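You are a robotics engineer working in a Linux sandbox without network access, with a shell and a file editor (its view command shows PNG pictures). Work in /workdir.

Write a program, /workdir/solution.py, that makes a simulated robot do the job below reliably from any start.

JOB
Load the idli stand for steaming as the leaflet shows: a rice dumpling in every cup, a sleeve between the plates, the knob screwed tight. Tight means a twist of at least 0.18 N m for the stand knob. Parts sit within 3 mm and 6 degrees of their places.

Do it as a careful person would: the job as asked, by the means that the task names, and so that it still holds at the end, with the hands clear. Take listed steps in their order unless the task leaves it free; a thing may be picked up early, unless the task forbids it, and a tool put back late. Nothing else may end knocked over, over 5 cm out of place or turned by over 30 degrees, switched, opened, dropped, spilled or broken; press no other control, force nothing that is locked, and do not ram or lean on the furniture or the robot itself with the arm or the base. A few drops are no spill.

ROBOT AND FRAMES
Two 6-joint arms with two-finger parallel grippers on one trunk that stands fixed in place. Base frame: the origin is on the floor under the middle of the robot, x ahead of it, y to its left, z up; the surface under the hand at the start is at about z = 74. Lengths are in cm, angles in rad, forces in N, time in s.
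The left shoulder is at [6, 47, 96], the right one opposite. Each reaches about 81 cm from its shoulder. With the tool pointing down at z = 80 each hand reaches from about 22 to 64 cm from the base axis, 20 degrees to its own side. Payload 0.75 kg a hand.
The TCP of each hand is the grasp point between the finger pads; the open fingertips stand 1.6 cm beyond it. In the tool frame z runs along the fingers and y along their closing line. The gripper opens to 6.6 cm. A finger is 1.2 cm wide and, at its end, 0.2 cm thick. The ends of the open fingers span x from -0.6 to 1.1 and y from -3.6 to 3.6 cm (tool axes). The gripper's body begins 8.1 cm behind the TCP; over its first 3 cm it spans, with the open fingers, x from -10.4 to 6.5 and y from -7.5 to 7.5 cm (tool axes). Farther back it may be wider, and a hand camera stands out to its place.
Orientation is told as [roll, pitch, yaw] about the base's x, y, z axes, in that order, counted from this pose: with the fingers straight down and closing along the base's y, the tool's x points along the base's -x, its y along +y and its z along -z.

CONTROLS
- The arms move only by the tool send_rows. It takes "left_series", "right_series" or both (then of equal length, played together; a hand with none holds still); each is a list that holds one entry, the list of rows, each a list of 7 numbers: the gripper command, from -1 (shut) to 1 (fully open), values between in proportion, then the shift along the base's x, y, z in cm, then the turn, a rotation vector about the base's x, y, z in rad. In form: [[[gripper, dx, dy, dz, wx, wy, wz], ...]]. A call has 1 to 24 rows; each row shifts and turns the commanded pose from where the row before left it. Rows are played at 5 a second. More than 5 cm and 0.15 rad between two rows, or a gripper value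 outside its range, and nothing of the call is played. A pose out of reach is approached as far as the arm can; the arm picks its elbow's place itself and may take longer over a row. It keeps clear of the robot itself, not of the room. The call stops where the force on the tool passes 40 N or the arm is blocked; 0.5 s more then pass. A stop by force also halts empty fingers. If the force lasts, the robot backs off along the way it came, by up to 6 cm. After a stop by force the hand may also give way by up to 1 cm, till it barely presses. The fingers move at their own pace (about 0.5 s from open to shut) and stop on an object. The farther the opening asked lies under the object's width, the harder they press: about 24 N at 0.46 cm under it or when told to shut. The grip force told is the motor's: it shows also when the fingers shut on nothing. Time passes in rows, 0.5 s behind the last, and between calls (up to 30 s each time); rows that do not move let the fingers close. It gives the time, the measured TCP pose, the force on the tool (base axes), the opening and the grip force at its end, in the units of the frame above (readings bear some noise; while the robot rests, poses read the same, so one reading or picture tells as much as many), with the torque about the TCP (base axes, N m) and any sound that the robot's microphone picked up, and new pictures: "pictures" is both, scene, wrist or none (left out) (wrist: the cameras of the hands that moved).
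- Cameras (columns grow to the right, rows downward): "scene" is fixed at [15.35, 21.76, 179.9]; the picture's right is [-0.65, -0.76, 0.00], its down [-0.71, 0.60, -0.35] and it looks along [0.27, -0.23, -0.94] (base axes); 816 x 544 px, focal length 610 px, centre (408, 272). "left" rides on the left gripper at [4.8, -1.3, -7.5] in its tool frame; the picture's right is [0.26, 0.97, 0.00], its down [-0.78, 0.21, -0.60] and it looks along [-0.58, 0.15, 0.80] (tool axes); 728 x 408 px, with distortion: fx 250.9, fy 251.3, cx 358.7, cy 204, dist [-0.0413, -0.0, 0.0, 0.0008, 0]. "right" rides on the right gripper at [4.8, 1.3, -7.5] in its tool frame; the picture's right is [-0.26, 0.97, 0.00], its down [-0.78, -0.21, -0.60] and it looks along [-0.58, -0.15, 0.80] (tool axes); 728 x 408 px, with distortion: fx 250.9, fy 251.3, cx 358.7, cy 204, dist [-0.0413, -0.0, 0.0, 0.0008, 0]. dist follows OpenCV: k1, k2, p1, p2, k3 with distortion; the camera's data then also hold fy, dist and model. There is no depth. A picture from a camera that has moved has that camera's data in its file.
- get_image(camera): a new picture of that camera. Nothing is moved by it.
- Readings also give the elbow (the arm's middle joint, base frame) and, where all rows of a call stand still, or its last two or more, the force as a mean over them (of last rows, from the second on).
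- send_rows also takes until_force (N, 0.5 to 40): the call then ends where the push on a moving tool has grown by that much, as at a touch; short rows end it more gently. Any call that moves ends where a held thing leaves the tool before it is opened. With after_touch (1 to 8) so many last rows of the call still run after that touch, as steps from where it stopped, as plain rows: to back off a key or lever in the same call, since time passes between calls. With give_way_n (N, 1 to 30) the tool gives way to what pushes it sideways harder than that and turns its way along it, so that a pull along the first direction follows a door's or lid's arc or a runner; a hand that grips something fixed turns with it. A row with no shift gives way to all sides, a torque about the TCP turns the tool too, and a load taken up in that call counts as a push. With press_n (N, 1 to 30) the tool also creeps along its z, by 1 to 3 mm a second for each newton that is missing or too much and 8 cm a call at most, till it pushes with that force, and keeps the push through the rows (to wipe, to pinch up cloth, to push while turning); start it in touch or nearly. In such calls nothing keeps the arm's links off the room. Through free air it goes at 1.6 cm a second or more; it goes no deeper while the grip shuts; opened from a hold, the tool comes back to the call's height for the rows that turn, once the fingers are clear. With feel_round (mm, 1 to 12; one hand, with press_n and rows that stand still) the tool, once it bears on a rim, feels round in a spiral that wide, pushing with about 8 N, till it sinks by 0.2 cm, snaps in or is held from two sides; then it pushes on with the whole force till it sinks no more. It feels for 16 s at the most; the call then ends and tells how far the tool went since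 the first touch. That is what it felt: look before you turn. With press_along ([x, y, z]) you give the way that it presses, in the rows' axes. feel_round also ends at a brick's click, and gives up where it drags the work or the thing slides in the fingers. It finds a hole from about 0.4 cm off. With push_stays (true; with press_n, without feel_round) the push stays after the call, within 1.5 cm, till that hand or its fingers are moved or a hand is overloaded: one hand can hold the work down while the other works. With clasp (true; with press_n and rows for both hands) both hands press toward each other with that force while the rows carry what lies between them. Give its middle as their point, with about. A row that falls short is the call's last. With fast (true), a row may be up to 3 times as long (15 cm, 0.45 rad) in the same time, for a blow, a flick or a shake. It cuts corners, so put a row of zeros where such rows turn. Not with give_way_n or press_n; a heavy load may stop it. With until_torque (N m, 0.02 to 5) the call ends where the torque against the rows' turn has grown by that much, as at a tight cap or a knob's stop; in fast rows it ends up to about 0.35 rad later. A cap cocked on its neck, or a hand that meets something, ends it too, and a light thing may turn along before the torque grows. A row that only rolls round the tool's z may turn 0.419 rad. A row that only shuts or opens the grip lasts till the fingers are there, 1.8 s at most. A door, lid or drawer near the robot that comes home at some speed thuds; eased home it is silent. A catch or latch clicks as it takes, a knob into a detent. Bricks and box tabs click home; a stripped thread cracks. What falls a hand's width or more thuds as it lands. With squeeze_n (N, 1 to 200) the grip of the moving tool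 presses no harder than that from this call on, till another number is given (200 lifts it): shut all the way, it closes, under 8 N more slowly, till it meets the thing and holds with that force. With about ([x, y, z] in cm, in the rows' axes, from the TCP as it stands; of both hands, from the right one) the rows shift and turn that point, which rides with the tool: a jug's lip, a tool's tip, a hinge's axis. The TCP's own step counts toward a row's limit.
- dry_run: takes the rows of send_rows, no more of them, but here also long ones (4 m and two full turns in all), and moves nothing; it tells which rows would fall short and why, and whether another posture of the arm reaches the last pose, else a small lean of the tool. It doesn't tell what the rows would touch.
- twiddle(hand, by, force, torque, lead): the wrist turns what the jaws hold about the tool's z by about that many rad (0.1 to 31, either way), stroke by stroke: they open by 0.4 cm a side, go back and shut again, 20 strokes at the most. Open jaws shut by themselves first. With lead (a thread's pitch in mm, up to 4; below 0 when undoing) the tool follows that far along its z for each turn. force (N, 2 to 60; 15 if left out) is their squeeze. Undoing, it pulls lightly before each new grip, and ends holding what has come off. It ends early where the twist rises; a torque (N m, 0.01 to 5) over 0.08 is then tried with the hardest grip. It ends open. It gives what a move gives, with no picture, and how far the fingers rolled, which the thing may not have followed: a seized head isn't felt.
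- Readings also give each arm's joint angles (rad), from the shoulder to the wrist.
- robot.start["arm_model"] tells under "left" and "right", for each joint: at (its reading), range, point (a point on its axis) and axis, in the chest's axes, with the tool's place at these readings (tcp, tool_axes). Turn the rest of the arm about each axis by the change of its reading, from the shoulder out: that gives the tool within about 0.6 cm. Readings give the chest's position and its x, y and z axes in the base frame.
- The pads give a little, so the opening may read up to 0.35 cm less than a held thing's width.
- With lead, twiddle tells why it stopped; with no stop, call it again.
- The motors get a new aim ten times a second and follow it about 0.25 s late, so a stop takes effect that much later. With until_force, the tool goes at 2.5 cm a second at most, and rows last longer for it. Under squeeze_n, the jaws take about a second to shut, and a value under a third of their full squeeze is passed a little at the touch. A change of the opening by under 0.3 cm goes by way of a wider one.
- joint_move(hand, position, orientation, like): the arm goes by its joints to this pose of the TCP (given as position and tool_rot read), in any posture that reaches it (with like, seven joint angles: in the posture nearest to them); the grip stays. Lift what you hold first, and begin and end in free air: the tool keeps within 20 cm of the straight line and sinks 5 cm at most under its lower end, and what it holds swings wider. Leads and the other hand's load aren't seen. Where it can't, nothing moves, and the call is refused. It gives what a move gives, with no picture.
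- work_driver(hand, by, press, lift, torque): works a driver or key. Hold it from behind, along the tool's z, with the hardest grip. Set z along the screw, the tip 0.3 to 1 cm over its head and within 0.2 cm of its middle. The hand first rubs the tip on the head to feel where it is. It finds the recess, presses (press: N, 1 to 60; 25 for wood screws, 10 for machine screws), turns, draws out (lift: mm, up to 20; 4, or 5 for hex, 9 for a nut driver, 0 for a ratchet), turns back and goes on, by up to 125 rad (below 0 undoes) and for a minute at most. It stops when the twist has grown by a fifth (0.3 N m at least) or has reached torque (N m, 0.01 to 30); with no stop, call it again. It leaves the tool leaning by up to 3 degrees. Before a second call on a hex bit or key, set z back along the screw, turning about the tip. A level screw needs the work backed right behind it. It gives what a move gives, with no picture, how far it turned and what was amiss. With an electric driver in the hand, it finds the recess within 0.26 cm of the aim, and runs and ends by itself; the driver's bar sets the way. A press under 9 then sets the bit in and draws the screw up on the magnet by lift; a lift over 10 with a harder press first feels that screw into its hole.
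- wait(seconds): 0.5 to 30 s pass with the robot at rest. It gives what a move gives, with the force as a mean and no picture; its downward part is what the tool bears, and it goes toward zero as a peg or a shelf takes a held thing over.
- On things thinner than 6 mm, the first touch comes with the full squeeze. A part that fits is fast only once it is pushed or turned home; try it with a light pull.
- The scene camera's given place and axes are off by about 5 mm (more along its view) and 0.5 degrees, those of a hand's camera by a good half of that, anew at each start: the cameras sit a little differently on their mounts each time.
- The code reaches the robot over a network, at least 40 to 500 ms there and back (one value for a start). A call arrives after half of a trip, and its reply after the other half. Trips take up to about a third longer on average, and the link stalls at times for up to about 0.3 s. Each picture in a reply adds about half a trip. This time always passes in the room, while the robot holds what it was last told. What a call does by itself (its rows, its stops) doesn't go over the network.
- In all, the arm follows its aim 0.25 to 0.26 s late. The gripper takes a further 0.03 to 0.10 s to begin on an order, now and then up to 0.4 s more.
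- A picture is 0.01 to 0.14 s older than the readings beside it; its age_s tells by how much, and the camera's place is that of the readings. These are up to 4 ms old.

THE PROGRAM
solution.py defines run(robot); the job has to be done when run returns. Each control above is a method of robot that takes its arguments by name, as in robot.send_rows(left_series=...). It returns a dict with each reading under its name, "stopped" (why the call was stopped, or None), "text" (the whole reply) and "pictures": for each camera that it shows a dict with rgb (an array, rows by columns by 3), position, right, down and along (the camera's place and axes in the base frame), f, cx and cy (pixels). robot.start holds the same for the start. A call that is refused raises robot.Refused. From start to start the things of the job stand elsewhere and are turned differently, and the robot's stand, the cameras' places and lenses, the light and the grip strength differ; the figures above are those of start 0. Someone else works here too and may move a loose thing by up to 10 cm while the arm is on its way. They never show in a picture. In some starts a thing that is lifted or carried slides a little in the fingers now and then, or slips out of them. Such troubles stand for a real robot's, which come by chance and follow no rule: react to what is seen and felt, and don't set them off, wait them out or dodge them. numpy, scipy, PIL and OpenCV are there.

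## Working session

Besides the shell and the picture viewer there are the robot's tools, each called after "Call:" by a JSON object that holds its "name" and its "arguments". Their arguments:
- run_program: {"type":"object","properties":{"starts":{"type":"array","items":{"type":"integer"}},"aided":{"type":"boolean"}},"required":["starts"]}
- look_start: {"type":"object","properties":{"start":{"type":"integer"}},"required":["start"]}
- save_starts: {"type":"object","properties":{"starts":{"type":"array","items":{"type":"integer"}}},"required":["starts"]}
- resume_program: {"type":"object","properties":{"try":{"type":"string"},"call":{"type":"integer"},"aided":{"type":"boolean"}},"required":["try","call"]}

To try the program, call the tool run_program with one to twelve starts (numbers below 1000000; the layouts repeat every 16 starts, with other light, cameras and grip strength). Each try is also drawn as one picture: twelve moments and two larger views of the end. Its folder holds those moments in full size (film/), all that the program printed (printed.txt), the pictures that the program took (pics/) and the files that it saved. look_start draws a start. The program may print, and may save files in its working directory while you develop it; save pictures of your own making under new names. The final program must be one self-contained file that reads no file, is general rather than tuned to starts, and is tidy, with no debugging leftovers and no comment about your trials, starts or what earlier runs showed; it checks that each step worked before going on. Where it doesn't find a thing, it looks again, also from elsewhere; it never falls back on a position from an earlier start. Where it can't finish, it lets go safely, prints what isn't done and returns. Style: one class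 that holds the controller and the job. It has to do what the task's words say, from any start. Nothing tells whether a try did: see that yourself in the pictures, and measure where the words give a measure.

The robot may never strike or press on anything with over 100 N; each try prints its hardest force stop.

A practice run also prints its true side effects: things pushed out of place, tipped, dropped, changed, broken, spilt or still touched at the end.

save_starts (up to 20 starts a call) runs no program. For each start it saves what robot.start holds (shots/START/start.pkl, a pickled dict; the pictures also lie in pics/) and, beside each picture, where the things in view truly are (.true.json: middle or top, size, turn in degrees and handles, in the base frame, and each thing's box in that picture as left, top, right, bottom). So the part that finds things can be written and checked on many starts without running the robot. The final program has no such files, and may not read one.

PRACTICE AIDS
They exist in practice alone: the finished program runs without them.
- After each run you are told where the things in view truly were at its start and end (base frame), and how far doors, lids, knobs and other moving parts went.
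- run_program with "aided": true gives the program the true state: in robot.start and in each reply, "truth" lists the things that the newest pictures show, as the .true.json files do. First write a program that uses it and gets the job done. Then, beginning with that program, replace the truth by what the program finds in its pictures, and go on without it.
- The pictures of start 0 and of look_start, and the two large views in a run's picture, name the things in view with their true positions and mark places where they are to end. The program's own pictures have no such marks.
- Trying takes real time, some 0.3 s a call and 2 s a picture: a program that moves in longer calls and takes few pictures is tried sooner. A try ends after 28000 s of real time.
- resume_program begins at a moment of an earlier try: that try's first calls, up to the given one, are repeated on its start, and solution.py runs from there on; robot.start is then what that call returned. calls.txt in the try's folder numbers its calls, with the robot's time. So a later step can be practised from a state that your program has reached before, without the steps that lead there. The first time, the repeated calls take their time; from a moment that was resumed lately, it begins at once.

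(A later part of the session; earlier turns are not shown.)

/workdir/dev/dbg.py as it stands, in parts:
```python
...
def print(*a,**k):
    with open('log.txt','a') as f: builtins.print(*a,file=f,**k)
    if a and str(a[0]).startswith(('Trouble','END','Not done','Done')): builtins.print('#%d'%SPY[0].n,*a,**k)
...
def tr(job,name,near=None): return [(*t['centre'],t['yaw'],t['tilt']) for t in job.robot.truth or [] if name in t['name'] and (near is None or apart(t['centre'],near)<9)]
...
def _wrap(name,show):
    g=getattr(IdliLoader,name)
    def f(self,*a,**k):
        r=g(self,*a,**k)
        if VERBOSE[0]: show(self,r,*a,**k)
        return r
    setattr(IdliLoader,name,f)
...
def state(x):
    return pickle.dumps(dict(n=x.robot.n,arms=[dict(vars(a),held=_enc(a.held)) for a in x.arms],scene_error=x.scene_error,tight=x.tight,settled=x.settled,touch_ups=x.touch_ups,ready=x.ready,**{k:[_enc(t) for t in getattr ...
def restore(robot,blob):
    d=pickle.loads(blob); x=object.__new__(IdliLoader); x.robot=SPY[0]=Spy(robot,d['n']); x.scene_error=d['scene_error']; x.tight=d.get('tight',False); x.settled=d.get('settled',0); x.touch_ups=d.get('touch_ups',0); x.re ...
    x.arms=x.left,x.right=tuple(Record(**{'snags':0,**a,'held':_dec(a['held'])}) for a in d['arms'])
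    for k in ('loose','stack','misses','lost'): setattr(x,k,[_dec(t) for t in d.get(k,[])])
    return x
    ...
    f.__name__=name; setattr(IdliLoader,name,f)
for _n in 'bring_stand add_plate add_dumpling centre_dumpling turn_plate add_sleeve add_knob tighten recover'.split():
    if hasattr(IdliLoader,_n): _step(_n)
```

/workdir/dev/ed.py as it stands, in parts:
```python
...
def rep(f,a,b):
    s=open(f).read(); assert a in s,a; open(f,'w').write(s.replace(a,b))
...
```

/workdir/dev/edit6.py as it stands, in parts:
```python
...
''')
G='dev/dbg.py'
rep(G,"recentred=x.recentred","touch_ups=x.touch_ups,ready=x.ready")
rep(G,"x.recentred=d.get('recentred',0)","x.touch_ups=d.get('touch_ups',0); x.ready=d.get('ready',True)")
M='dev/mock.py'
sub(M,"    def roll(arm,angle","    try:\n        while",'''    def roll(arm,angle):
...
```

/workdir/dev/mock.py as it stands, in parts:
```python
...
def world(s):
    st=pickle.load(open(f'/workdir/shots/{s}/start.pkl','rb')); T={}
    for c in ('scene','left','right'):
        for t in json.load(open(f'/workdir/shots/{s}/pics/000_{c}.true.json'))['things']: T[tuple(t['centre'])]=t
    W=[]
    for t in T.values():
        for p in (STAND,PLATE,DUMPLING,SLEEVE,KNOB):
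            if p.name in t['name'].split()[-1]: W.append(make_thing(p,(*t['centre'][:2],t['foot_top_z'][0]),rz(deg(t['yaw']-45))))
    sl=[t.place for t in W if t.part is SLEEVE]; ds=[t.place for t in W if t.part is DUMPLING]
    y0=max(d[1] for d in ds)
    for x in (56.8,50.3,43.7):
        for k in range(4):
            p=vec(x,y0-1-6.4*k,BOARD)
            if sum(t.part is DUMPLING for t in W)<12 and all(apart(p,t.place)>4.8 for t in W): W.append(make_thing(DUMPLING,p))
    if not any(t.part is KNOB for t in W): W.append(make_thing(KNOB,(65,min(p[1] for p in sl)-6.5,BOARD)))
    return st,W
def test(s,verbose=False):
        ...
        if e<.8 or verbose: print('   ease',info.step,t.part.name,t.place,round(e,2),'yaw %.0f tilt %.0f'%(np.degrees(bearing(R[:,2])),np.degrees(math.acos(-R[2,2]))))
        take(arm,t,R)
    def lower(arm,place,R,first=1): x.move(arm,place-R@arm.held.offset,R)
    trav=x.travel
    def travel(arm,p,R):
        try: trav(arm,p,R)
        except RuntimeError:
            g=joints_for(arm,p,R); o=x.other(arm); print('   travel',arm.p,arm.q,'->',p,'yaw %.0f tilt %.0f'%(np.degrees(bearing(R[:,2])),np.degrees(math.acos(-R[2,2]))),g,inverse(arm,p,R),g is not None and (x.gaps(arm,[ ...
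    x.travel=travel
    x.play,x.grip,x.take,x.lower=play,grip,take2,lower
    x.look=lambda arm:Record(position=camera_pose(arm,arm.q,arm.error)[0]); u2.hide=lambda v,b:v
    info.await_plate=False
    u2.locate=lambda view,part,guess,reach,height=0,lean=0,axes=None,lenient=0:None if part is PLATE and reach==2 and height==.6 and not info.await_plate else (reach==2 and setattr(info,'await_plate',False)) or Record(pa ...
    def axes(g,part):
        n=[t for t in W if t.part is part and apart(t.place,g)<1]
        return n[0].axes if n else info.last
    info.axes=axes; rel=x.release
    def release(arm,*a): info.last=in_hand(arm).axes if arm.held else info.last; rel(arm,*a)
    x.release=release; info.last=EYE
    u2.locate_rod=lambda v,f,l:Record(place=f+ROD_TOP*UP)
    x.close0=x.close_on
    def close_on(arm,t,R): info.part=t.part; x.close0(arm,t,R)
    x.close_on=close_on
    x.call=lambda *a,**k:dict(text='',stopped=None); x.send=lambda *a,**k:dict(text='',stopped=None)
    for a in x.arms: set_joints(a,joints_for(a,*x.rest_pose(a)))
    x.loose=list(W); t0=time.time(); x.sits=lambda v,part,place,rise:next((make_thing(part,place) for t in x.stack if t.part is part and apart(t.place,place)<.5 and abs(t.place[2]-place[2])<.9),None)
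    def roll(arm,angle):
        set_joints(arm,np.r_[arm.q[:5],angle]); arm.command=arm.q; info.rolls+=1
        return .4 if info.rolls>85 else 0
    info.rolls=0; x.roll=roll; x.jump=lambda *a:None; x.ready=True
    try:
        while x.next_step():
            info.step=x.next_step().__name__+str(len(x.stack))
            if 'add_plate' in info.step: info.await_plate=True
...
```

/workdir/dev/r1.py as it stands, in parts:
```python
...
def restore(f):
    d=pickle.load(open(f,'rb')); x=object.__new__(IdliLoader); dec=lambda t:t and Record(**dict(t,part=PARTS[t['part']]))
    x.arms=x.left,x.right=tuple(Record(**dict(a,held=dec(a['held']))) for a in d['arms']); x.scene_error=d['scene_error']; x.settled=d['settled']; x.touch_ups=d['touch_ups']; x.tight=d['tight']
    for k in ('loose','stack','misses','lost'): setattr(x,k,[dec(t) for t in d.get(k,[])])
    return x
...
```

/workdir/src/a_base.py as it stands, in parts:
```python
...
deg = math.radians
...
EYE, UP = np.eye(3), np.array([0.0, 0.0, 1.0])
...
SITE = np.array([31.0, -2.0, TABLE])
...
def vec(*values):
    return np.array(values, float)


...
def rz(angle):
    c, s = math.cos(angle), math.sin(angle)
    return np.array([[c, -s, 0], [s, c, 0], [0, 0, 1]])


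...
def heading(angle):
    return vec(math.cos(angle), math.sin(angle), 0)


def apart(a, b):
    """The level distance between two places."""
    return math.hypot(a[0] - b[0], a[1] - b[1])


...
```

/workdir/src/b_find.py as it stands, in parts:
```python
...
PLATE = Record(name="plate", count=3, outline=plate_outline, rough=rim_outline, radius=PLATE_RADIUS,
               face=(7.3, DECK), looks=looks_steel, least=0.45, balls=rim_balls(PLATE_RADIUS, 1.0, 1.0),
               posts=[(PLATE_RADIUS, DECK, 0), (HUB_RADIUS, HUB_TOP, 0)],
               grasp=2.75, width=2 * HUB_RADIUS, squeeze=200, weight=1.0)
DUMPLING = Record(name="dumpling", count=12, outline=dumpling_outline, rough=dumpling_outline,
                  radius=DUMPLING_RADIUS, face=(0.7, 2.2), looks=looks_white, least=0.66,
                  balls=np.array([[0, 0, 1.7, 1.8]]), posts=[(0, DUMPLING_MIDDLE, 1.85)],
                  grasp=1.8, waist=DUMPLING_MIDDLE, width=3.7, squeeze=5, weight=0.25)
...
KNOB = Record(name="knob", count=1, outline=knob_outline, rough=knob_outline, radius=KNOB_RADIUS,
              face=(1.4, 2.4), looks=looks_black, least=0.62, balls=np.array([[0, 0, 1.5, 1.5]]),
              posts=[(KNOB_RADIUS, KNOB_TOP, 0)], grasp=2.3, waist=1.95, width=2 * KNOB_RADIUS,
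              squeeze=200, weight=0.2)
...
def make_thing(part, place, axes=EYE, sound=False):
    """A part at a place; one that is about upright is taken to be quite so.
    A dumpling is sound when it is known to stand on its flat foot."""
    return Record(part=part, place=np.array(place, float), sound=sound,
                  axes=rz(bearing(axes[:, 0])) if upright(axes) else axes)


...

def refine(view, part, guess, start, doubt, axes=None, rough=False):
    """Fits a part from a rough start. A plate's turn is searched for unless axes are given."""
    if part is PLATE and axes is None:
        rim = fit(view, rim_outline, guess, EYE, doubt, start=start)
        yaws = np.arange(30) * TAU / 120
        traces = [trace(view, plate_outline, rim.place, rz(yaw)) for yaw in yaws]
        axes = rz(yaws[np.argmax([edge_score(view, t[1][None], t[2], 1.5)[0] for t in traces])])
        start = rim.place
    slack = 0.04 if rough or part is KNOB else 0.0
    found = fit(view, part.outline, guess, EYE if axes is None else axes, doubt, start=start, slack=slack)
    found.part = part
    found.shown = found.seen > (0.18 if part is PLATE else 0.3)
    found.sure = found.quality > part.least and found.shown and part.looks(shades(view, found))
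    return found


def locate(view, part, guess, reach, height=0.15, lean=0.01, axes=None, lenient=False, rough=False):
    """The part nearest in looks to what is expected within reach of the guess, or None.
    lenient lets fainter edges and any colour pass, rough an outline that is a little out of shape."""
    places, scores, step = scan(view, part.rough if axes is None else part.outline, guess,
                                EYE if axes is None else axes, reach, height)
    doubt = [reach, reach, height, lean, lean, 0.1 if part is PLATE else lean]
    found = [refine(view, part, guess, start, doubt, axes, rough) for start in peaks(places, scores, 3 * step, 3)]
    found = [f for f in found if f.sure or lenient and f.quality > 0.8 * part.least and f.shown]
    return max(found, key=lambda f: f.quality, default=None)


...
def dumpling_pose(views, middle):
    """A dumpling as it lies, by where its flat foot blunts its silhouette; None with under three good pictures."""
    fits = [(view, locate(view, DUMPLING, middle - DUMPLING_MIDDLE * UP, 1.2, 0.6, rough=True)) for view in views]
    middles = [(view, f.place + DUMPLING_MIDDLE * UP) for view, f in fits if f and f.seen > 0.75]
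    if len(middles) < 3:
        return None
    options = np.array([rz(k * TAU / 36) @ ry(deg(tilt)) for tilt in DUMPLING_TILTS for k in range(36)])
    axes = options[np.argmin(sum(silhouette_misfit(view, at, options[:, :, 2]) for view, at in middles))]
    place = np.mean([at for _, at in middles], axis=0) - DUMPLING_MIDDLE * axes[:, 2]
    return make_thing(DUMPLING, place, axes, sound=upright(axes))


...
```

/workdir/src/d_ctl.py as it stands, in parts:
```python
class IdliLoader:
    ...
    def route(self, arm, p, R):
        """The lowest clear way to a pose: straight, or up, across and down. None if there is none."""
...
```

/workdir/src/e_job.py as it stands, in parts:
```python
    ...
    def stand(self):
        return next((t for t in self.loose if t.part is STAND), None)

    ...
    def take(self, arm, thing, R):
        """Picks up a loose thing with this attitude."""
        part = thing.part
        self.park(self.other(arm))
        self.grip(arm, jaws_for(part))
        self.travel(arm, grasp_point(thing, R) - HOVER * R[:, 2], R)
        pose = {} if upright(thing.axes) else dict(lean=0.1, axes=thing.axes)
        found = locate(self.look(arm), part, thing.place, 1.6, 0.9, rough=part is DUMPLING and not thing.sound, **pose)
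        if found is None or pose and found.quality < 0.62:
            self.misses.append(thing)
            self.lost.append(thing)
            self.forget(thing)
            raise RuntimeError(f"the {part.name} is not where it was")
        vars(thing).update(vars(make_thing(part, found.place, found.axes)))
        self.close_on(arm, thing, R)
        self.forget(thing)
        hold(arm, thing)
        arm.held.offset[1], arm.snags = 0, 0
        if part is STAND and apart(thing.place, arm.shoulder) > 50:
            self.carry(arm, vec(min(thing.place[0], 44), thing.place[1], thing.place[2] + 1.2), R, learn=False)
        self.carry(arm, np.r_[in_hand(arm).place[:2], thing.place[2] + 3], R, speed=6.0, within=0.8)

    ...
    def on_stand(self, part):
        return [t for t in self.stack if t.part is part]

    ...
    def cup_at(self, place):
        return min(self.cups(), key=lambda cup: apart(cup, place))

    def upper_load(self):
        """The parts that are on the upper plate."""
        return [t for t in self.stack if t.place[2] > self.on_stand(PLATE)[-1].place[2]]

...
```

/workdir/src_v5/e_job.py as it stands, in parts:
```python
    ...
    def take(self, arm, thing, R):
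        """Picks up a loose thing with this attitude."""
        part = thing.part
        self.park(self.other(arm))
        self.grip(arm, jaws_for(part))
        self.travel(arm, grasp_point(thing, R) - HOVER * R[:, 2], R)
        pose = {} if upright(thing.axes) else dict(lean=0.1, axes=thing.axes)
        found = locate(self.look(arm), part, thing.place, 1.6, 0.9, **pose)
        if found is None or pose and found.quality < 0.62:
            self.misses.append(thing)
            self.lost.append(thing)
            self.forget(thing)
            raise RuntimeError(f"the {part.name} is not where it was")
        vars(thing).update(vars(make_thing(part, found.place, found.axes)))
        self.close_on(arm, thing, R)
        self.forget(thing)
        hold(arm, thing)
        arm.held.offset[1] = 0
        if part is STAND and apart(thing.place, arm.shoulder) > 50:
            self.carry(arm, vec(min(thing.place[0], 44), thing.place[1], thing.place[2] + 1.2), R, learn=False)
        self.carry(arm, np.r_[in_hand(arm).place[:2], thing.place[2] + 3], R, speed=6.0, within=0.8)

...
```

```bash
cd /workdir && sed -n 251,763p src/e_job.py; cat src/z_run.py
```

```text
    def fetch(self, part, tilts):
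        """Takes a sleeve or the knob upright into the right hand, with one of these tilts; gives the attitude."""
        for _ in range(6):
            things = self.seek(part)
            options = [(*self.best_attitude(self.right, t, tilts), t) for t in things if upright(t.axes)]
            ease, R, thing = max(options, key=lambda option: option[0], default=(-1, None, None))
            if ease > 0:
                self.take(self.right, thing, R)
                return R
            self.put_right(things)
        raise RuntimeError(f"the {part.name} is not to be got at")

    # ------------------------------------------------------------ what is on the stand

    def on_stand(self, part):
        return [t for t in self.stack if t.part is part]

    def unstack(self, things):
        self.stack = without(self.stack, things)

    def awaits_plate(self):
        return len(self.on_stand(PLATE)) == len(self.on_stand(SLEEVE))

    def rod_top(self):
        return self.stand.place + ROD_TOP * UP

    def seat(self):
        """Where the next part comes to rest on the rod."""
        height = COLLAR_TOP + HUB_TOP * len(self.on_stand(PLATE)) + SLEEVE_TOP * len(self.on_stand(SLEEVE))
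        return self.stand.place + height * UP

    def shift_stand(self, place):
        shift = np.r_[(place - self.stand.place)[:2], 0]
        for t in self.stack + [self.stand]:
            t.place = t.place + shift

    def cups(self):
        """Where dumplings sit in the upper plate, the farthest from the right arm first."""
        return sorted(cups_of(self.on_stand(PLATE)[-1]), key=lambda cup: -apart(cup, self.right.shoulder))

    def cup_at(self, place):
        return min(self.cups(), key=lambda cup: apart(cup, place))

    def upper_load(self):
        """The parts that are on the upper plate."""
        return [t for t in self.stack if t.place[2] > self.on_stand(PLATE)[-1].place[2]]

    def empty_cups(self):
        return [cup for cup in self.cups() if all(apart(cup, t.place) > 2.5 for t in self.upper_load())]

    def off_centre(self):
        """The dumplings on the upper plate that lie too far from the middles of their cups."""
        limit = 0.2 if self.touch_ups < 8 else 0.3 if self.touch_ups < 14 else 1.0
        return [t for t in self.upper_load() if t.part is DUMPLING and apart(t.place, self.cup_at(t.place)) > limit]

    def wanted_yaw(self, below):
        """The turn of a plate: the lowest has no cup behind the rod for the right hand, the others are staggered."""
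        if not below:
            return bearing(self.stand.place - self.right.shoulder) + TAU / 8
        yaws = [bearing(t.axes[:, 0]) + (len(below) - k) * TAU / 8 for k, t in enumerate(below)]
        return yaws[0] + np.mean([wrap(yaw - yaws[0], TAU / 4) for yaw in yaws])

    def stagger_error(self):
        """How far the upper plate is turned from sitting staggered on those below."""
        *below, plate = self.on_stand(PLATE)
        return wrap(bearing(plate.axes[:, 0]) - self.wanted_yaw(below), TAU / 4) if below else 0.0

    def update_stand(self, found):
        """Notes the stand's place and turn from a sighting of its upper plate."""
        plates = self.on_stand(PLATE)
        plate = plates[-1]
        as_one = apart(found.place, plate.place) > 0.8 or len(plates) == self.settled
        self.shift_stand(found.place)
        turn = rz(wrap(bearing(found.axes[:, 0]) - bearing(plate.axes[:, 0]), TAU / 4))
        for t in self.stack if as_one else self.upper_load() + [plate]:
            t.place, t.axes = plate.place + turn @ (t.place - plate.place), turn @ t.axes

    def locate_plate(self, view, reach):
        """The upper plate as a picture shows it, or None."""
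        plate = self.on_stand(PLATE)[-1]
        hands = [in_hand(arm) for arm in self.arms if arm.held]
        view = hide(view, [hull for t in self.upper_load() + hands for hull in hulls_of(t)])
        tries = (locate(view, PLATE, plate.place, reach, 0.5, 0.01, axes) for axes in (plate.axes, None))
        return max((f for f in tries if f and abs(f.place[2] - plate.place[2]) < 1),
                   key=lambda f: f.quality, default=None)

    def find_stand(self, view):
        """Notes the stand's place from a picture of its upper plate; gives how much too high things show."""
        found = self.locate_plate(view, 1.2)
        if found is None:
            raise RuntimeError("the stand is not where it was")
        self.update_stand(found)
        return found.place[2] - self.on_stand(PLATE)[-1].place[2]

    def trace_stand(self, view):
        """Looks all over a picture for the upper plate, in case the loaded stand was moved."""
        plate = self.on_stand(PLATE)[-1]
        found = min(survey(view, PLATE, plate.place[2]), key=lambda f: apart(f.place, plate.place), default=None)
        if found and 1.5 < apart(found.place, plate.place) < 13:
            self.update_stand(found)

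    def sits(self, view, part, place, rise):
        """The part as it is seen at about a place, or None; rise is how much too high this picture shows things."""
        shown = place + rise * UP
        if part is SLEEVE:
            return make_thing(part, place) if has_sleeve(view, shown) else None
        if part is KNOB:
            height = knob_height(view, shown)
            return make_thing(part, place + max(height, 0) * UP) if height is not None and -0.7 < height < 1.2 else None
        nearer = [t for t in self.on_stand(KNOB) if norm(t.place - view.position) < norm(place - view.position)]
        found = dumpling_in(hide(view, [hull for t in nearer for hull in hulls_of(t)]), shown)
        return found and make_thing(part, place, sound=any(t.sound for t in self.stack if norm(t.place - place) < 1))

    def gauge_cups(self):
        """Measures from straight above how each dumpling on the upper plate lies in its cup."""
        arm, plate = self.right, self.on_stand(PLATE)[-1]
        eye = np.r_[plate.place[:2], max(self.rod_top()[2] + 14, plate.place[2] + 21.5)]
        attitudes = [attitude(bearing(eye - arm.shoulder) + deg(turn), deg(-20)) for turn in (-125, 125)]
        waiting = [t for t in self.upper_load() if t.part is DUMPLING]
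        self.grip(arm, OPEN)
        for view in self.pictures(arm, [(eye - R @ arm.lens_place, R) for R in attitudes]):
            found = self.locate_plate(view, 1.5)
            for dumpling in waiting if found else []:
                cup = self.cup_at(dumpling.place)
                shown = min(cups_of(found), key=lambda other: apart(other, cup))
                seen = dumpling_in(view, shown)
                if seen and seen.seen > 0.7:
                    dumpling.place = cup + (seen.place - shown) * [1, 1, 0]
                    waiting = without(waiting, [dumpling])
            if not waiting:
                return

    def review(self, *expected):
        """Looks at the stand, from more sides if need be, and notes what is on its upper plate."""
        self.park(self.left)
        self.stack += expected
        seen, doubtful = [], None
        for view in self.views(self.right, self.seat() - 1.5 * UP, 32, 18, (-35, 35, 0)):
            if self.awaits_plate():
                found = locate(view, PLATE, self.seat(), 2.0, 0.6)
                if found and abs(found.place[2] - self.seat()[2]) < 1:
                    self.stack.append(make_thing(PLATE, self.seat(), found.axes))
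            if not self.stack:
                found = locate(view, STAND, self.stand.place, 2.0, 0.6)
                if found:
                    return self.shift_stand(found.place)
                continue
            found, plate = self.locate_plate(view, 2.0), self.on_stand(PLATE)[-1]
            if found is None:
                self.trace_stand(view)
                continue
            self.update_stand(found)
            places = [(DUMPLING, cup) for cup in self.cups()]
            places.append((SLEEVE if len(self.on_stand(PLATE)) < PLATE.count else KNOB, plate.place + HUB_TOP * UP))
            for part, place in places:
                thing = all(apart(place, t.place) > 2.5 for t in seen) and self.sits(view, part, place,
                                                                                     found.place[2] - plate.place[2])
                if thing:
                    self.unstack([t for t in self.upper_load() if apart(t.place, place) < 2.5])
                    self.stack.append(thing)
                    seen.append(thing)
            doubtful = without(self.upper_load(), seen)
            if not doubtful:
                return None if self.empty_cups() or self.awaits_plate() else self.gauge_cups()
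        if doubtful is None:
            if not self.stack:
                self.forget(self.stand)
            raise RuntimeError("the stand is not where it was")
        self.unstack(doubtful)
        raise RuntimeError(f"a {doubtful[0].part.name} is not seen in its place")

    # ------------------------------------------------------------ putting parts on the rod

    def watch_plate(self, arm):
        """The level shift that brings the held plate over the rod, as the other hand sees it from two sides."""
        top, held, sides, offsets = self.rod_top(), in_hand(arm), [], []
        for view in self.views(self.other(arm), top - 0.5 * UP, 56, 14, (-35, 35, 0, -50, 50)):
            found = locate(view, PLATE, held.place, 0.9, 0.5, 0.01, held.axes, lenient=True)
            rod = found and locate_rod(hide(view, hulls_of(found)), self.stand.place, self.seat()[2] - TABLE)
            if rod:
                sides.append(heading(bearing(top - view.position) + TAU / 4)[:2])
                offsets.append(sides[-1] @ (rod.place - found.place)[:2])
                if len(sides) > 1 and np.linalg.svd(sides)[1][1] > 0.5:
                    return np.r_[np.linalg.lstsq(np.array(sides), offsets, rcond=None)[0], 0]
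        raise RuntimeError("the rod's end is not to be seen from two sides")

    def hover(self, arm, R, back=0.0):
        """Brings the held part above the rod, or so much short of it."""
        place = self.rod_top() + 2.5 * UP - back * heading(bearing(R[:, 2]))
        self.travel(arm, place - R @ arm.held.offset, R)

    def aim_plate(self, arm, R):
        """Holds a plate level and rightly turned over the rod; gives the rod's top and the attitude."""
        self.hover(arm, R)
        self.inspect(arm)
        yaw = bearing(in_hand(arm).axes[:, 0])
        R = rz(yaw + wrap(self.wanted_yaw(self.on_stand(PLATE)) - yaw, TAU / 4)) @ arm.held.turn.T
        self.carry(arm, self.rod_top() + 1.8 * UP, R, speed=5.0, within=0.2, relax=True)
        return np.r_[(in_hand(arm).place + self.watch_plate(arm))[:2], self.rod_top()[2]], R

    def aim_sleeve(self, arm, R):
        """Holds a sleeve upright over the rod; gives the rod's top and the attitude."""
        self.hover(arm, R, back=3 + self.rod_top()[2] - self.seat()[2])
        before = self.stand.place
        rise = self.find_stand(self.inspect(arm))
        if apart(before, self.stand.place) < 0.6:
            self.shift_stand(before)
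        R = rz(bearing((R @ arm.held.turn)[:, 0])) @ arm.held.turn.T
        self.carry(arm, self.rod_top() + 1.6 * UP, R, speed=5.0, within=0.2, relax=True)
        rod = locate_rod(self.inspect(arm), self.stand.place, self.seat()[2] - TABLE)
        if rod is None or apart(rod.place, self.stand.place) > 0.6:
            raise RuntimeError("the rod is not where it was")
        return rod.place + rise * UP, R

    def push_down(self, arm, R, top, depths):
        """Slides the held part down the rod to these depths below its top; False where it sticks."""
        self.carry(arm, top + 0.6 * UP, R, speed=2.0, within=0.1)
        for depth in depths:
            self.carry(arm, top - depth * UP, R, speed=1.5 if depth < 2 else 4.0, learn=False)
            if in_hand(arm).place[2] > top[2] - depth + (0.6 if depth < 1.2 else 0.9):
                return False
        return True

    def nudges(self, R):
        """The small shifts with which a part is tried on the rod, one after the other."""
        along = bearing(R[:, 2] - R[:, 0])
        return [0 * UP] + [0.16 * heading(along + deg(angle)) for angle in (0, 180, 90, -90)] + [0 * UP]

    def slide_on(self, arm, R, aim):
        """Puts the held part on the rod and down on the stack."""
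        for nudge in self.nudges(R):
            top, R = aim(arm, R)
            way = self.rod_top()[2] - self.seat()[2] + 0.1
            if self.push_down(arm, R, top + nudge, [1.0, *np.linspace(1.8, way, int(way / 3) + 2)]):
                return self.release(arm)
            self.carry(arm, top + 2.5 * UP, R, speed=4.0, learn=False)
        raise RuntimeError(f"the {arm.held.part.name} does not go on the rod")

    def grip_knob(self, arm):
        """Winds the open hand back and grips the knob on the wrist's axis, lest turning it rock the stand.
        Two pictures half a turn apart cancel the camera's own error."""
        knob, places = self.on_stand(KNOB)[0], []
        for angle in (TAU / 2 - STROKE, -STROKE):
            self.roll(arm, angle)
            found = locate(self.look(arm), KNOB, knob.place, 0.8, 0.5, lenient=True)
            places += [found.place] if found else []
        self.shift_stand(np.mean(places, axis=0) if len(places) == 2 else arm.p)
        R = attitude(bearing(-arm.R[:, 0]), 0)
        self.move(arm, grasp_point(knob, R), R, speed=2.0, within=0.07, relax=True)
        self.grip(arm, 0, squeeze_n=KNOB.squeeze)
        arm.gripped = KNOB.width
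        if abs(arm.width - KNOB.width) > 0.4:
            raise RuntimeError("the knob was not gripped well")

    # ------------------------------------------------------------ the steps of the job

    def prepare(self):
        for arm in self.arms:
            self.jump(arm, joints_for(arm, *self.rest_pose(arm)))
        self.calibrate()
        self.take_stock()
        self.ready = True

    def bring_stand(self):
        """Carries the stand by its rod to where both arms reach it."""
        arm, stand = self.left, self.seek(STAND)[0]
        self.take(arm, stand, self.best_attitude(arm, stand, [48], (-30, -40, -20, 30))[1])
        for place in (vec(SITE[0] + 1, stand.place[1], TABLE), SITE):
            R = attitude(bearing(place - arm.shoulder) - deg(30), deg(48))
            self.travel(arm, place + 3 * UP - R @ arm.held.offset, R)
            self.carry(arm, place + 3 * UP, R, within=0.6)
        self.lower(arm, SITE, R, first=2.5)
        self.loose.append(make_thing(STAND, SITE))
        self.release(arm, 3.0)
        self.review()

    def add_plate(self):
        """Holds a plate by two flats of its eight-sided hub, so that its turn in the hand stays."""
        arm, count = self.left, len(self.on_stand(PLATE))
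        plate = min(self.seek(PLATE), key=lambda t: apart(t.place, arm.shoulder))
        wanted, handy = self.wanted_yaw(self.on_stand(PLATE)), bearing(self.stand.place - arm.shoulder) - deg(40)
        last = handy + wrap(wanted + TAU / 16 - handy, TAU / 8)
        first = last + bearing(plate.axes[:, 0]) - wanted - bearing(plate.place - arm.shoulder)
        turn = math.degrees(wrap(first + deg(40), TAU / 4)) - 40
        options = [self.best_attitude(arm, plate, [40], [turn + quarter]) for quarter in (0, 90, -90)]
        self.take(arm, plate, next((R for ease, R in options if ease > 1), options[0][1]))
        self.slide_on(arm, attitude(last, deg(40)), self.aim_plate)
        self.review()
        if len(self.on_stand(PLATE)) == count:
            raise RuntimeError("the plate is not seen on the stand")

    def add_dumpling(self):
        arm, seat = self.right, make_thing(DUMPLING, self.empty_cups()[0] + DROP * UP)
        leaving = {tilt: self.best_attitude(arm, seat, [tilt], range(-120, 121, 10)) for tilt in (12, 20, 28, 36)}
        for dumpling in sorted(self.seek(DUMPLING), key=lambda t: -t.place[0]):
            taking = {tilt: self.best_attitude(arm, dumpling, [tilt]) for tilt in leaving}
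            tilt = max(leaving, key=lambda t: min(taking[t][0], leaving[t][0]) - 0.005 * t)
            if min(taking[tilt][0], leaving[tilt][0]) > 0:
                break
        else:
            return self.put_right(self.seek(DUMPLING))
        if self.unsound([dumpling]):
            return self.stand_up(dumpling)
        sound = dumpling.sound
        self.take(arm, dumpling, taking[tilt][1])
        R = leaving[tilt][1]
        self.travel(arm, seat.place + 3 * UP - R @ arm.held.offset, R)
        rise = self.find_stand(self.inspect(arm))
        cup = self.cup_at(seat.place)
        self.carry(arm, cup + (rise + DROP) * UP, R, speed=5.0, within=0.1, relax=True)
        self.release(arm, 0.9)
        self.stack.append(make_thing(DUMPLING, cup, sound=sound))
        if not self.empty_cups() or not dumpling_in(self.look(arm), cup + rise * UP):
            self.review()

    def grip_in_cup(self, dumpling):
        """Grips a dumpling above the rim of its cup; gives it as seen, and the attitude."""
        arm = self.right
        self.unstack([dumpling])
        raised = make_thing(DUMPLING, dumpling.place + 0.5 * UP)
        R = self.best_attitude(arm, raised, (12, 20, 28), range(-120, 121, 10))[1]
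        self.stack.append(dumpling)
        self.grip(arm, DUMPLING.width + 1.1)
        self.travel(arm, grasp_point(dumpling, R) - HOVER * R[:, 2], R)
        view = self.look(arm)
        found = locate(view, DUMPLING, dumpling.place, 0.8, 0.4, lenient=True, rough=not dumpling.sound)
        if found is None:
            rise = self.find_stand(view)
            found = make_thing(DUMPLING, dumpling.place + rise * UP)
        self.close_on(arm, found, R, higher=0.4)
        return found, R

    def centre_dumpling(self):
        """Slides a dumpling that lies off the middle of its cup to the middle."""
        arm, dumpling = self.right, self.off_centre()[0]
        shift = self.cup_at(dumpling.place) - dumpling.place
        self.touch_ups += 1
        found, R = self.grip_in_cup(dumpling)
        across = (found.place - arm.p) @ arm.R[:, 1] * arm.R[:, 1]
        self.move(arm, arm.p + across + shift + 0.1 * UP, R, speed=2.0, within=0.07, relax=True)
        self.release(arm, 0.9)
        self.review()

    def lift_out(self):
        """Takes out a dumpling that fell into a cup, as the cup hides how it lies."""
        arm, dumpling = self.right, self.unsound(self.upper_load())[0]
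        self.turnings += 1
        found, R = self.grip_in_cup(dumpling)
        self.unstack([dumpling])
        hold(arm, found)
        self.carry(arm, found.place + 3 * UP, R, speed=4.0)
        self.set_aside(arm)

    def turn_plate(self):
        """Turns the upper plate on the rod by its hub till it sits staggered."""
        arm, plate, error = self.right, self.on_stand(PLATE)[-1], self.stagger_error()
        self.touch_ups += 1
        own = bearing(plate.place - arm.shoulder)
        R = attitude(own + wrap(bearing(plate.axes[:, 0]) + TAU / 16 - own, TAU / 8), 0)
        self.grip(arm, PLATE.width + 1.2)
        self.travel(arm, grasp_point(plate, R) + HOVER * UP, R)
        self.close_on(arm, plate, R, higher=self.find_stand(self.look(arm)))
        self.move(arm, arm.p, rz(-error) @ arm.R, learn=False, relax=True)
        self.release(arm, 1.2)
        self.review()

    def add_sleeve(self):
        arm, self.settled = self.right, len(self.on_stand(PLATE))
        R = self.fetch(SLEEVE, (42, 45, 48, 51, 54))
        R = attitude(bearing(self.stand.place - arm.shoulder) + deg(28), math.acos(-R[2, 2]))
        self.slide_on(arm, R, self.aim_sleeve)
        self.review(make_thing(SLEEVE, self.seat()))

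    def add_knob(self):
        """Sets the knob on the rod from above and gives it a first turn."""
        arm, self.settled = self.right, PLATE.count
        self.fetch(KNOB, [0])
        R = attitude(bearing(self.stand.place - arm.shoulder) + deg(75), 0)
        for nudge in self.nudges(R):
            self.hover(arm, R)
            self.carry(arm, self.rod_top() + 1.2 * UP, R, speed=5.0, within=0.2, relax=True)
            top = self.find_stand(self.inspect(arm)) * UP + self.rod_top() + nudge
            if self.push_down(arm, R, top, [1.0]) and in_hand(arm).place[2] < top[2] - 0.35:
                arm.held = None
                self.stack.append(make_thing(KNOB, self.rod_top() - 0.65 * UP))
                self.roll(arm, STROKE)
                self.press(arm, 0)
                return self.release(arm, 1.0)
            self.carry(arm, top + 2.5 * UP, R, speed=4.0, learn=False)
        raise RuntimeError("the knob does not go on the rod")

    def tighten(self):
        """Screws the knob down and tight, bearing down on it so that the stand does not turn along."""
        arm, knob = self.right, self.on_stand(KNOB)[0]
        R = attitude(bearing(self.stand.place - arm.shoulder), 0)
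        self.grip(arm, KNOB.width + 1.6)
        self.travel(arm, grasp_point(knob, R) + HOVER * UP, R)
        self.find_stand(self.look(arm))
        self.move(arm, grasp_point(knob, R), R, speed=5.0, within=0.15, relax=True)
        self.grip_knob(arm)
        torques, turned = [0.0], 0.0
        while torques[-1] < TIGHT:
            if turned > 55 or sum(torque > SNUG for torque in torques) > 40:
                raise RuntimeError("the knob does not get tight")
            step, force = (0.15, 22) if max(torques[-2:]) > SNUG else (0.45, 10)
            if arm.q[5] + step > STROKE + 0.15:
                self.press(arm, 0)
                self.grip(arm, KNOB.width + 1.6)
                self.grip_knob(arm)
            self.press(arm, force)
            torques.append(self.roll(arm, arm.command[5] + step))
            turned += step
            knob.place[2] = max(knob.place[2] - PITCH * step / TAU, self.seat()[2])
        self.press(arm, 0)
        self.release(arm, 1.2)
        self.review()
        self.tight = self.on_stand(KNOB)[0].place[2] < self.seat()[2] + 0.35
        if not self.tight:
            raise RuntimeError("the knob has not come down on the plate")

    # ------------------------------------------------------------ the job

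    def next_step(self):
        """The leaflet's next step, judged by what is on the stand; None when all is done."""
        if not self.ready:
            return self.prepare
        if not self.placed():
            return self.bring_stand
        if self.awaits_plate():
            return self.add_plate
        if self.unsound(self.upper_load()):
            return self.lift_out
        if self.empty_cups():
            return self.add_dumpling
        if self.off_centre():
            return self.centre_dumpling
        if self.on_stand(KNOB):
            return None if self.tight else self.tighten
        if abs(self.stagger_error()) > deg(2.5 if self.touch_ups < 8 else 5):
            return self.turn_plate
        return self.add_sleeve if len(self.on_stand(PLATE)) < PLATE.count else self.add_knob

    def free(self, arm):
        """Brings a hand that met with trouble into free air, and puts down what it holds."""
        self.call("wait", seconds=0.5)
        arm.snags += 1
        if arm.held and (arm.width < 0.78 * arm.gripped or arm.snags > 3):
            self.lost.append(in_hand(arm))
            arm.held = None
        arm.load *= bool(arm.held)
        if arm.held:
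            at = in_hand(arm).place
            on_rod = self.stand and apart(at, self.stand.place) < 1.5
            way = max(TABLE + ROD_TOP + 1.5 - at[2] if on_rod else 0, 1.5) * UP
        else:
            self.grip(arm, max(arm.opening, min(arm.gripped + 1.5, OPEN)))
            way = -HOVER * arm.R[:, 2] * (self.gaps(arm, [arm.q])[0] < 3 or arm.p[2] < 85)
        if arm.adrift:
            count = int(norm(way)) + 1
            self.send(arm, [np.r_[way / count, 0, 0, 0]] * count)
            self.jump(arm, arm.q)
        elif norm(way):
            ends = [p for p in (arm.p + way, arm.p + 2 * UP) if joints_for(arm, p, arm.R) is not None]
            if ends:
                self.move(arm, ends[0], arm.R, speed=5.0, learn=False)
        if arm.held:
            self.set_aside(arm)

    def recover(self):
        """After trouble: frees the hands, and looks anew at the table and the stand."""
        for arm in self.arms:
            self.free(arm)
        self.take_stock()
        if self.placed():
            self.review()
        while self.lost:
            thing = self.lost.pop()
            self.last_places[thing.part.name] = thing.place
            if self.missing(thing.part):
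                self.search(thing.place, fallen=True)

    def attempt(self, step, *arguments):
        """Does a step; False if it met with trouble."""
        try:
            step(*arguments)
        except (RuntimeError, self.robot.Refused) as trouble:
            print(f"Trouble: {trouble}.")
            return False
        return True

    def work(self):
        """Does step after step, till all is done or nothing more has come on the stand for long."""
        step, most, idle, since = self.next_step(), 0, 0, self.clock
        while step and idle < 24 and self.clock - since < PATIENCE:
            step, idle = self.next_step() if self.attempt(step) else self.recover, idle + 1
            if len(self.stack) > most:
                most, idle, since = len(self.stack), 0, self.clock
        for arm in self.arms:
            if any(self.attempt(self.free, arm) for _ in range(3)):
                self.attempt(self.park, arm)
        self.report()

    def report(self):
        counts = {part.name: part.count - len(self.on_stand(part)) for part in (PLATE, DUMPLING, SLEEVE, KNOB)}
        undone = [f"{name}s still to be put on: {count}" for name, count in counts.items() if count]
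        if self.stack and self.off_centre():
            undone.append("a dumpling lies off the middle of its cup")
        if not all(t.sound for t in self.on_stand(DUMPLING)):
            undone.append("a dumpling may lie tilted")
        if not self.tight:
            undone.append("the knob is not screwed tight")
        print(f"Not done: {'; '.join(undone)}." if undone else "Done: the stand is loaded and its knob is tight.")


def run(robot):
    IdliLoader(robot).work()
```

```bash
cd /workdir && cat dev/ed.py dev/tp.py dev/w.py dev/lg.sh dev/cen.py; cat dev/u2.py | head -30; cat dev/show.py | head -40
```

```text
def sub(f,a,b,new):
    s=open(f).read(); i=s.index(a); j=s.index(b,i) if b else len(s); open(f,'w').write(s[:i]+new+s[j:])
def rep(f,a,b):
    s=open(f).read(); assert a in s,a; open(f,'w').write(s.replace(a,b))
A,B,C,D,J='src/a_base.py','src/b_find.py','src/c_arm.py','src/d_ctl.py','src/e_job.py'
import sys; sys.path.insert(0,'/workdir/dev')
from zoom import *
SAM=[]
for run in sorted(glob.glob('/workdir/runs/028_*')):
    run=run.split('/')[-1]; V,F=load(run)
    for s in pickle.load(open(f'/workdir/runs/{run}/samples.pkl','rb')): SAM.append(dict(s,run=run,V=V,F=F))
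if __name__=='__main__':
    ims=[]
    for i in map(int,sys.argv[1].split(',')):
        s=SAM[i]; row=[zoom(s['V'],s['F'],n,260) for n in s['ns'][:6]]
        cv2.putText(row[0],'tilt %d'%s['truth'][4],(4,250),0,.6,(0,255,255),2); ims+=row+[np.zeros_like(row[0])]*(6-len(row))
    cv2.imwrite('/workdir/dev/a.png',grid(ims,6))
def run(robot):
    x=restore(robot,BLOB); L,R=x.arms; VERBOSE[0]=1; CAP[0]=2000
    try:
        x.work()
        mark(x,'end')
    except Exception as e: print('END',[f.name for f in traceback.extract_tb(e.__traceback__)],repr(e))
    dump()
#!/bin/bash
grep -v "^T " runs/$1/log.txt | sed 's/array(//g; s/, \[0., 0., 1.\])//g; s/spacer //g; s/; the commanded pose.*//; s/  */ /g' | cut -c1-${2:-260}
import sys,glob,re,numpy as np,math
def offs(T):
    P=[t for t in T if t[0]=='plate']; out={}
    for d in T:
        if d[0]!='dumpl': continue
        p=[p for p in P if abs(d[3]-p[3]-.3)<.6]
        if not p: continue
        p=p[0]; rel=np.array(d[1:3])-p[1:3]
        cs=[4.5*np.array([math.cos(a),math.sin(a)]) for a in np.radians(p[4]-45+90*np.arange(4))]
        k=int(np.argmin([np.linalg.norm(rel-c) for c in cs])); e=rel-cs[k]; u=cs[k]/4.5
        out[(round(p[3]),k)]=(e,e@u,e@[-u[1],u[0]],d[5],round(math.degrees(math.atan2(u[1],u[0]))))
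    return out
for run in sorted(glob.glob('runs/%s_*'%sys.argv[1])):
    first={}; last={}
    for l in open(run+'/log.txt'):
        if l.startswith('T ['):
            o=offs(eval(l[2:]))
            for k,v in o.items(): first.setdefault(k,v); last[k]=v
    print(run[5:],' '.join('%d/%d:%+.2f,%+.2f%s'%(k[0],v[4],v[1],v[2],'' if np.linalg.norm(last[k][0])<.27 else '(%.2f!)'%np.linalg.norm(last[k][0])) for k,v in sorted(first.items())), 'tilt',max([v[3] for v in last.values()]+[0]))
import sys,os,pickle,json,time,glob
sys.path.insert(0,'/workdir/dev')
exec(compile(''.join(open(_f).read() for _f in sorted(glob.glob('/workdir/src/[a-y]_*.py'))),'src','exec'))
from plot import panel,grid
np.set_printoptions(precision=2,suppress=True,linewidth=200)
def rgb_of(view): return (cv2.cvtColor(view.lab/np.float32([1,1.6,1.6]),cv2.COLOR_Lab2BGR)*255).clip(0,255).astype(np.uint8)
def draw(view,outline,c,A,im=None,col=(0,0,255),k=1):
    if im is None: im=cv2.resize(rgb_of(view),None,fx=k,fy=k,interpolation=cv2.INTER_CUBIC)
    px=trace(view,outline,np.array(c,float),A)[1]; ok=visible(view,px)
    for u,o in zip(px,ok):
        if np.abs(u).max()<2000: cv2.circle(im,tuple(int(round(v)) for v in (u+.5)*k-.5),1 if k>1 else 0,col if o else (255,128,0),-1)
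    return im
def crop(im,view,c,r,k=1):
    u=((project(view,np.array(c,float))+.5)*k).astype(int); r=int(r*k)
    return cv2.copyMakeBorder(im,2000,2000,2000,2000,0)[2000+u[1]-r:2000+u[1]+r,2000+u[0]-r:2000+u[0]+r]
import sys; sys.path.insert(0,'/workdir/dev')
from u2 import *
import u2
PARTS={p.name:p for p in (STAND,PLATE,DUMPLING,SLEEVE,KNOB)}
def load(run):
    V,F=pickle.load(open(f'/workdir/runs/{run}/fits.pkl','rb')); return V,F
def view_of(V,n,hidden=None):
    pic,pos,ax=V[n]; pic=dict(pic,rgb=cv2.imdecode(pic['png'],1)); v=make_view(pic,pos,ax)
    if hidden is not None: v.hidden=np.unpackbits(hidden)[:v.hidden.size].reshape(v.hidden.shape)
    return v
def overlay(V,F,n,k=1,r=None):
    fs=[f for f in F if f[0]==n]; v=view_of(V,n); im=cv2.resize(rgb_of(v),None,fx=k,fy=k,interpolation=cv2.INTER_CUBIC); im=(255*(im/255.)**.8).astype(np.uint8); c=None
    for _,name,guess,f,hid,extra in fs:
        v=view_of(V,n,hid)
        ol=(lambda eye:flanks(ROD_RADIUS,extra-ROD_TOP+.3,-.1,40,eye)) if name=='rod' else PARTS[name].outline
        if f: draw(v,ol,f[0],f[1],im,k=k)
        else: draw(v,ol,guess,EYE,im,col=(0,255,0),k=k)
        c=(f[0] if f else guess)+(0 if name=='rod' else 1)*UP
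    if r and c is not None: im=crop(im,v,c,r,k).copy()
    cv2.putText(im,str(n),(4,18),0,.6,(0,255,255),2); return im
if __name__=='__main__':
    V,F=load(sys.argv[1]); ns=[int(a) for a in sys.argv[2].split(',')]; k=float(sys.argv[3]) if len(sys.argv)>3 else 1; r=int(sys.argv[4]) if len(sys.argv)>4 else None
    ims=[overlay(V,F,n,k,r) for n in ns]; h=max(i.shape[0] for i in ims); w=max(i.shape[1] for i in ims)
    ims=[cv2.copyMakeBorder(i,0,h-i.shape[0],0,w-i.shape[1],0) for i in ims]
    cv2.imwrite('/workdir/dev/a.png',grid(ims,max(1,min(len(ims),1650//w))))
```

```bash
cd /workdir && cp -r src src_v7 && cat > dev/edit8.py <<'E'
import sys; sys.path.insert(0,'dev')
from ed import *
rep(D,"arm.held.offset[1], arm.snags = 0, 0","arm.held.offset[1] = 0")
rep(B,'axes=None, rough=False):\n    """Fits','axes=None, askew=False):\n    """Fits')
rep(B,"0.04 if rough or part is KNOB","0.04 if askew or part is KNOB")
rep(B,"lenient=False, rough=False)","lenient=False, askew=False)")
rep(B,"any colour pass, rough an outline that is a little out of shape.","any colour pass, askew the outline of a dumpling that may lie tilted.")
rep(B,"doubt, axes, rough) for","doubt, axes, askew) for")
rep(B,"0.6, rough=True)","0.6, askew=True)")
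rep(D,"rough=part is DUMPLING","askew=part is DUMPLING")
rep(J,"rough=not dumpling.sound","askew=not dumpling.sound")
G='dev/dbg.py'
rep(G,"centre_dumpling turn_plate","centre_dumpling lift_out turn_plate")
rep(G,"touch_ups=x.touch_ups,","touch_ups=x.touch_ups,turnings=x.turnings,")
rep(G,"x.touch_ups=d.get('touch_ups',0);","x.touch_ups=d.get('touch_ups',0); x.turnings=d.get('turnings',0);")
rep(G,"Record(**dict(t,part=PARTS[t['part']]))","Record(**{'sound':True,**t,'part':PARTS[t['part']]})")
rep(G,"PARTS={p.name","""def _toff(s):
    P=[t for t in tr(s,'idli plate',SITE) if abs(t[2]-1.6-s.on_stand(PLATE)[-1].place[2])<1]; out=[]
    for t in s.upper_load():
        if t.part is not DUMPLING: continue
        e=(t.place-s.cup_at(t.place))[:2].round(2).tolist(); T=[d for d in tr(s,'dumpl',t.place) if apart(d,t.place)<2 and P and abs(d[2]-P[0][2]-.3)<.7]
        if T:
            cs=[vec(*P[0][:3])+4.5*heading(deg(P[0][3]-45+90*k)) for k in range(4)]; c=min(cs,key=lambda c:apart(c,T[0])); out.append((e,(T[0][:2]-c[:2]).round(2).tolist(),T[0][4],t.sound))
        else: out.append((e,None))
    return out
_wrap('gauge_cups',lambda s,r:print('   gauged #%d'%s.robot.n,_toff(s)))
_dp=dumpling_pose
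def dumpling_pose(views,middle):
    r=_dp(views,middle); print('   pose #%d'%SPY[0].n,len(views),middle,r and (r.place,r.axes[:,2],r.sound),tr(Record(robot=SPY[0]),'dumpl',None) and [t for t in tr(Record(robot=SPY[0]),'dumpl') if apart(t,middle)<2]); return r
_wrap('grip_knob',lambda s,r,arm:print('   gripknob #%d'%s.robot.n,arm.p,s.stand.place,tr(s,'knob'),tr(s,'idli stand')))
PARTS={p.name""")
rep('dev/r1.py',"dec=lambda t:t and Record(**dict(t,part=PARTS[t['part']]))","dec=lambda t:t and Record(**{'sound':True,**t,'part':PARTS[t['part']]}); x.turnings=0")
M='dev/mock.py'
rep(M,"axes=None,lenient=0:","axes=None,lenient=0,askew=0:")
rep(M,"axes=axes if axes is not None else info.axes(guess,part),quality=1)","axes=axes if axes is not None else info.axes(guess,part),quality=1,seen=1)\n    u2.dumpling_in=lambda v,c:Record(place=c,seen=1)")
rep(M,"rz(deg(t['yaw']-45))))","rz(deg(t['yaw']-45)),True))")
rep(M,"W.append(make_thing(DUMPLING,p))","W.append(make_thing(DUMPLING,p,EYE,True))")
rep(M,"next((make_thing(part,place) for","next((make_thing(part,place,EYE,True) for")
rep(M,"    x.travel=travel\n","""    x.travel=travel
    pics=x.pictures
    def pictures(arm,poses):
        if len(poses)==2 and poses[0][1][2,2]<-.9:
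            ok=[x.route(arm,*p) is not None for p in poses]
            if not all(ok): print('   gauge',len(x.stack),ok)
        return pics(arm,poses)
    x.pictures=pictures
""")
E
python3 dev/edit8.py && grep -n "rough" src/*.py | cut -c1-150; python3 dev/lint.py | grep -v "unused local"; python3 dev/mock.py "range(16)"
```

```text
unused globals {'run'}
unused methods {'work', '__init__'} unknown attrs set()
long lines 4 lines 1880
  FAIL bring_stand0 ['bring_stand', 'take2', 'take'] TypeError("test.<locals>.<lambda>() got an unexpected keyword argument 'rough'")
0 gap 2.18 bring_stand0 time 4 cpu 0
  FAIL bring_stand0 ['bring_stand', 'take2', 'take'] TypeError("test.<locals>.<lambda>() got an unexpected keyword argument 'rough'")
1 gap 2.18 bring_stand0 time 4 cpu 0
  FAIL bring_stand0 ['bring_stand', 'take2', 'take'] TypeError("test.<locals>.<lambda>() got an unexpected keyword argument 'rough'")
2 gap 2.18 bring_stand0 time 4 cpu 0
  FAIL bring_stand0 ['bring_stand', 'take2', 'take'] TypeError("test.<locals>.<lambda>() got an unexpected keyword argument 'rough'")
3 gap 2.18 bring_stand0 time 4 cpu 0
  FAIL bring_stand0 ['bring_stand', 'take2', 'take'] TypeError("test.<locals>.<lambda>() got an unexpected keyword argument 'rough'")
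4 gap 2.18 bring_stand0 time 4 cpu 0
  FAIL bring_stand0 ['bring_stand', 'take2', 'take'] TypeError("test.<locals>.<lambda>() got an unexpected keyword argument 'rough'")
5 gap 2.18 bring_stand0 time 4 cpu 0
  FAIL bring_stand0 ['bring_stand', 'take2', 'take'] TypeError("test.<locals>.<lambda>() got an unexpected keyword argument 'rough'")
6 gap 2.18 bring_stand0 time 4 cpu 0
  FAIL bring_stand0 ['bring_stand', 'take2', 'take'] TypeError("test.<locals>.<lambda>() got an unexpected keyword argument 'rough'")
7 gap 2.18 bring_stand0 time 4 cpu 0
  FAIL bring_stand0 ['bring_stand', 'take2', 'take'] TypeError("test.<locals>.<lambda>() got an unexpected keyword argument 'rough'")
8 gap 2.18 bring_stand0 time 4 cpu 0
  FAIL bring_stand0 ['bring_stand', 'take2', 'take'] TypeError("test.<locals>.<lambda>() got an unexpected keyword argument 'rough'")
9 gap 2.18 bring_stand0 time 4 cpu 0
  FAIL bring_stand0 ['bring_stand', 'take2', 'take'] TypeError("test.<locals>.<lambda>() got an unexpected keyword argument 'rough'")
10 gap 2.18 bring_stand0 time 4 cpu 0
  FAIL bring_stand0 ['bring_stand', 'take2', 'take'] TypeError("test.<locals>.<lambda>() got an unexpected keyword argument 'rough'")
11 gap 2.18 bring_stand0 time 4 cpu 0
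  FAIL bring_stand0 ['bring_stand', 'take2', 'take'] TypeError("test.<locals>.<lambda>() got an unexpected keyword argument 'rough'")
12 gap 2.18 bring_stand0 time 4 cpu 0
  FAIL bring_stand0 ['bring_stand', 'take2', 'take'] TypeError("test.<locals>.<lambda>() got an unexpected keyword argument 'rough'")
13 gap 2.18 bring_stand0 time 4 cpu 0
  FAIL bring_stand0 ['bring_stand', 'take2', 'take'] TypeError("test.<locals>.<lambda>() got an unexpected keyword argument 'rough'")
14 gap 2.18 bring_stand0 time 4 cpu 0
  FAIL bring_stand0 ['bring_stand', 'take2', 'take'] TypeError("test.<locals>.<lambda>() got an unexpected keyword argument 'rough'")
15 gap 2.18 bring_stand0 time 4 cpu 0Traceback (most recent call last):
  File "/workdir/dev/edit8.py", line 3, in <module>
    rep(D,"arm.held.offset[1], arm.snags = 0, 0","arm.held.offset[1] = 0")
    ~~~^^^^^^^^^^^^^^^^^^^^^^^^^^^^^^^^^^^^^^^^^^^^^^^^^^^^^^^^^^^^^^^^^^^
  File "/workdir/dev/ed.py", line 4, in rep
    s=open(f).read(); assert a in s,a; open(f,'w').write(s.replace(a,b))
                             ^^^^^^
AssertionError: arm.held.offset[1], arm.snags = 0, 0
```

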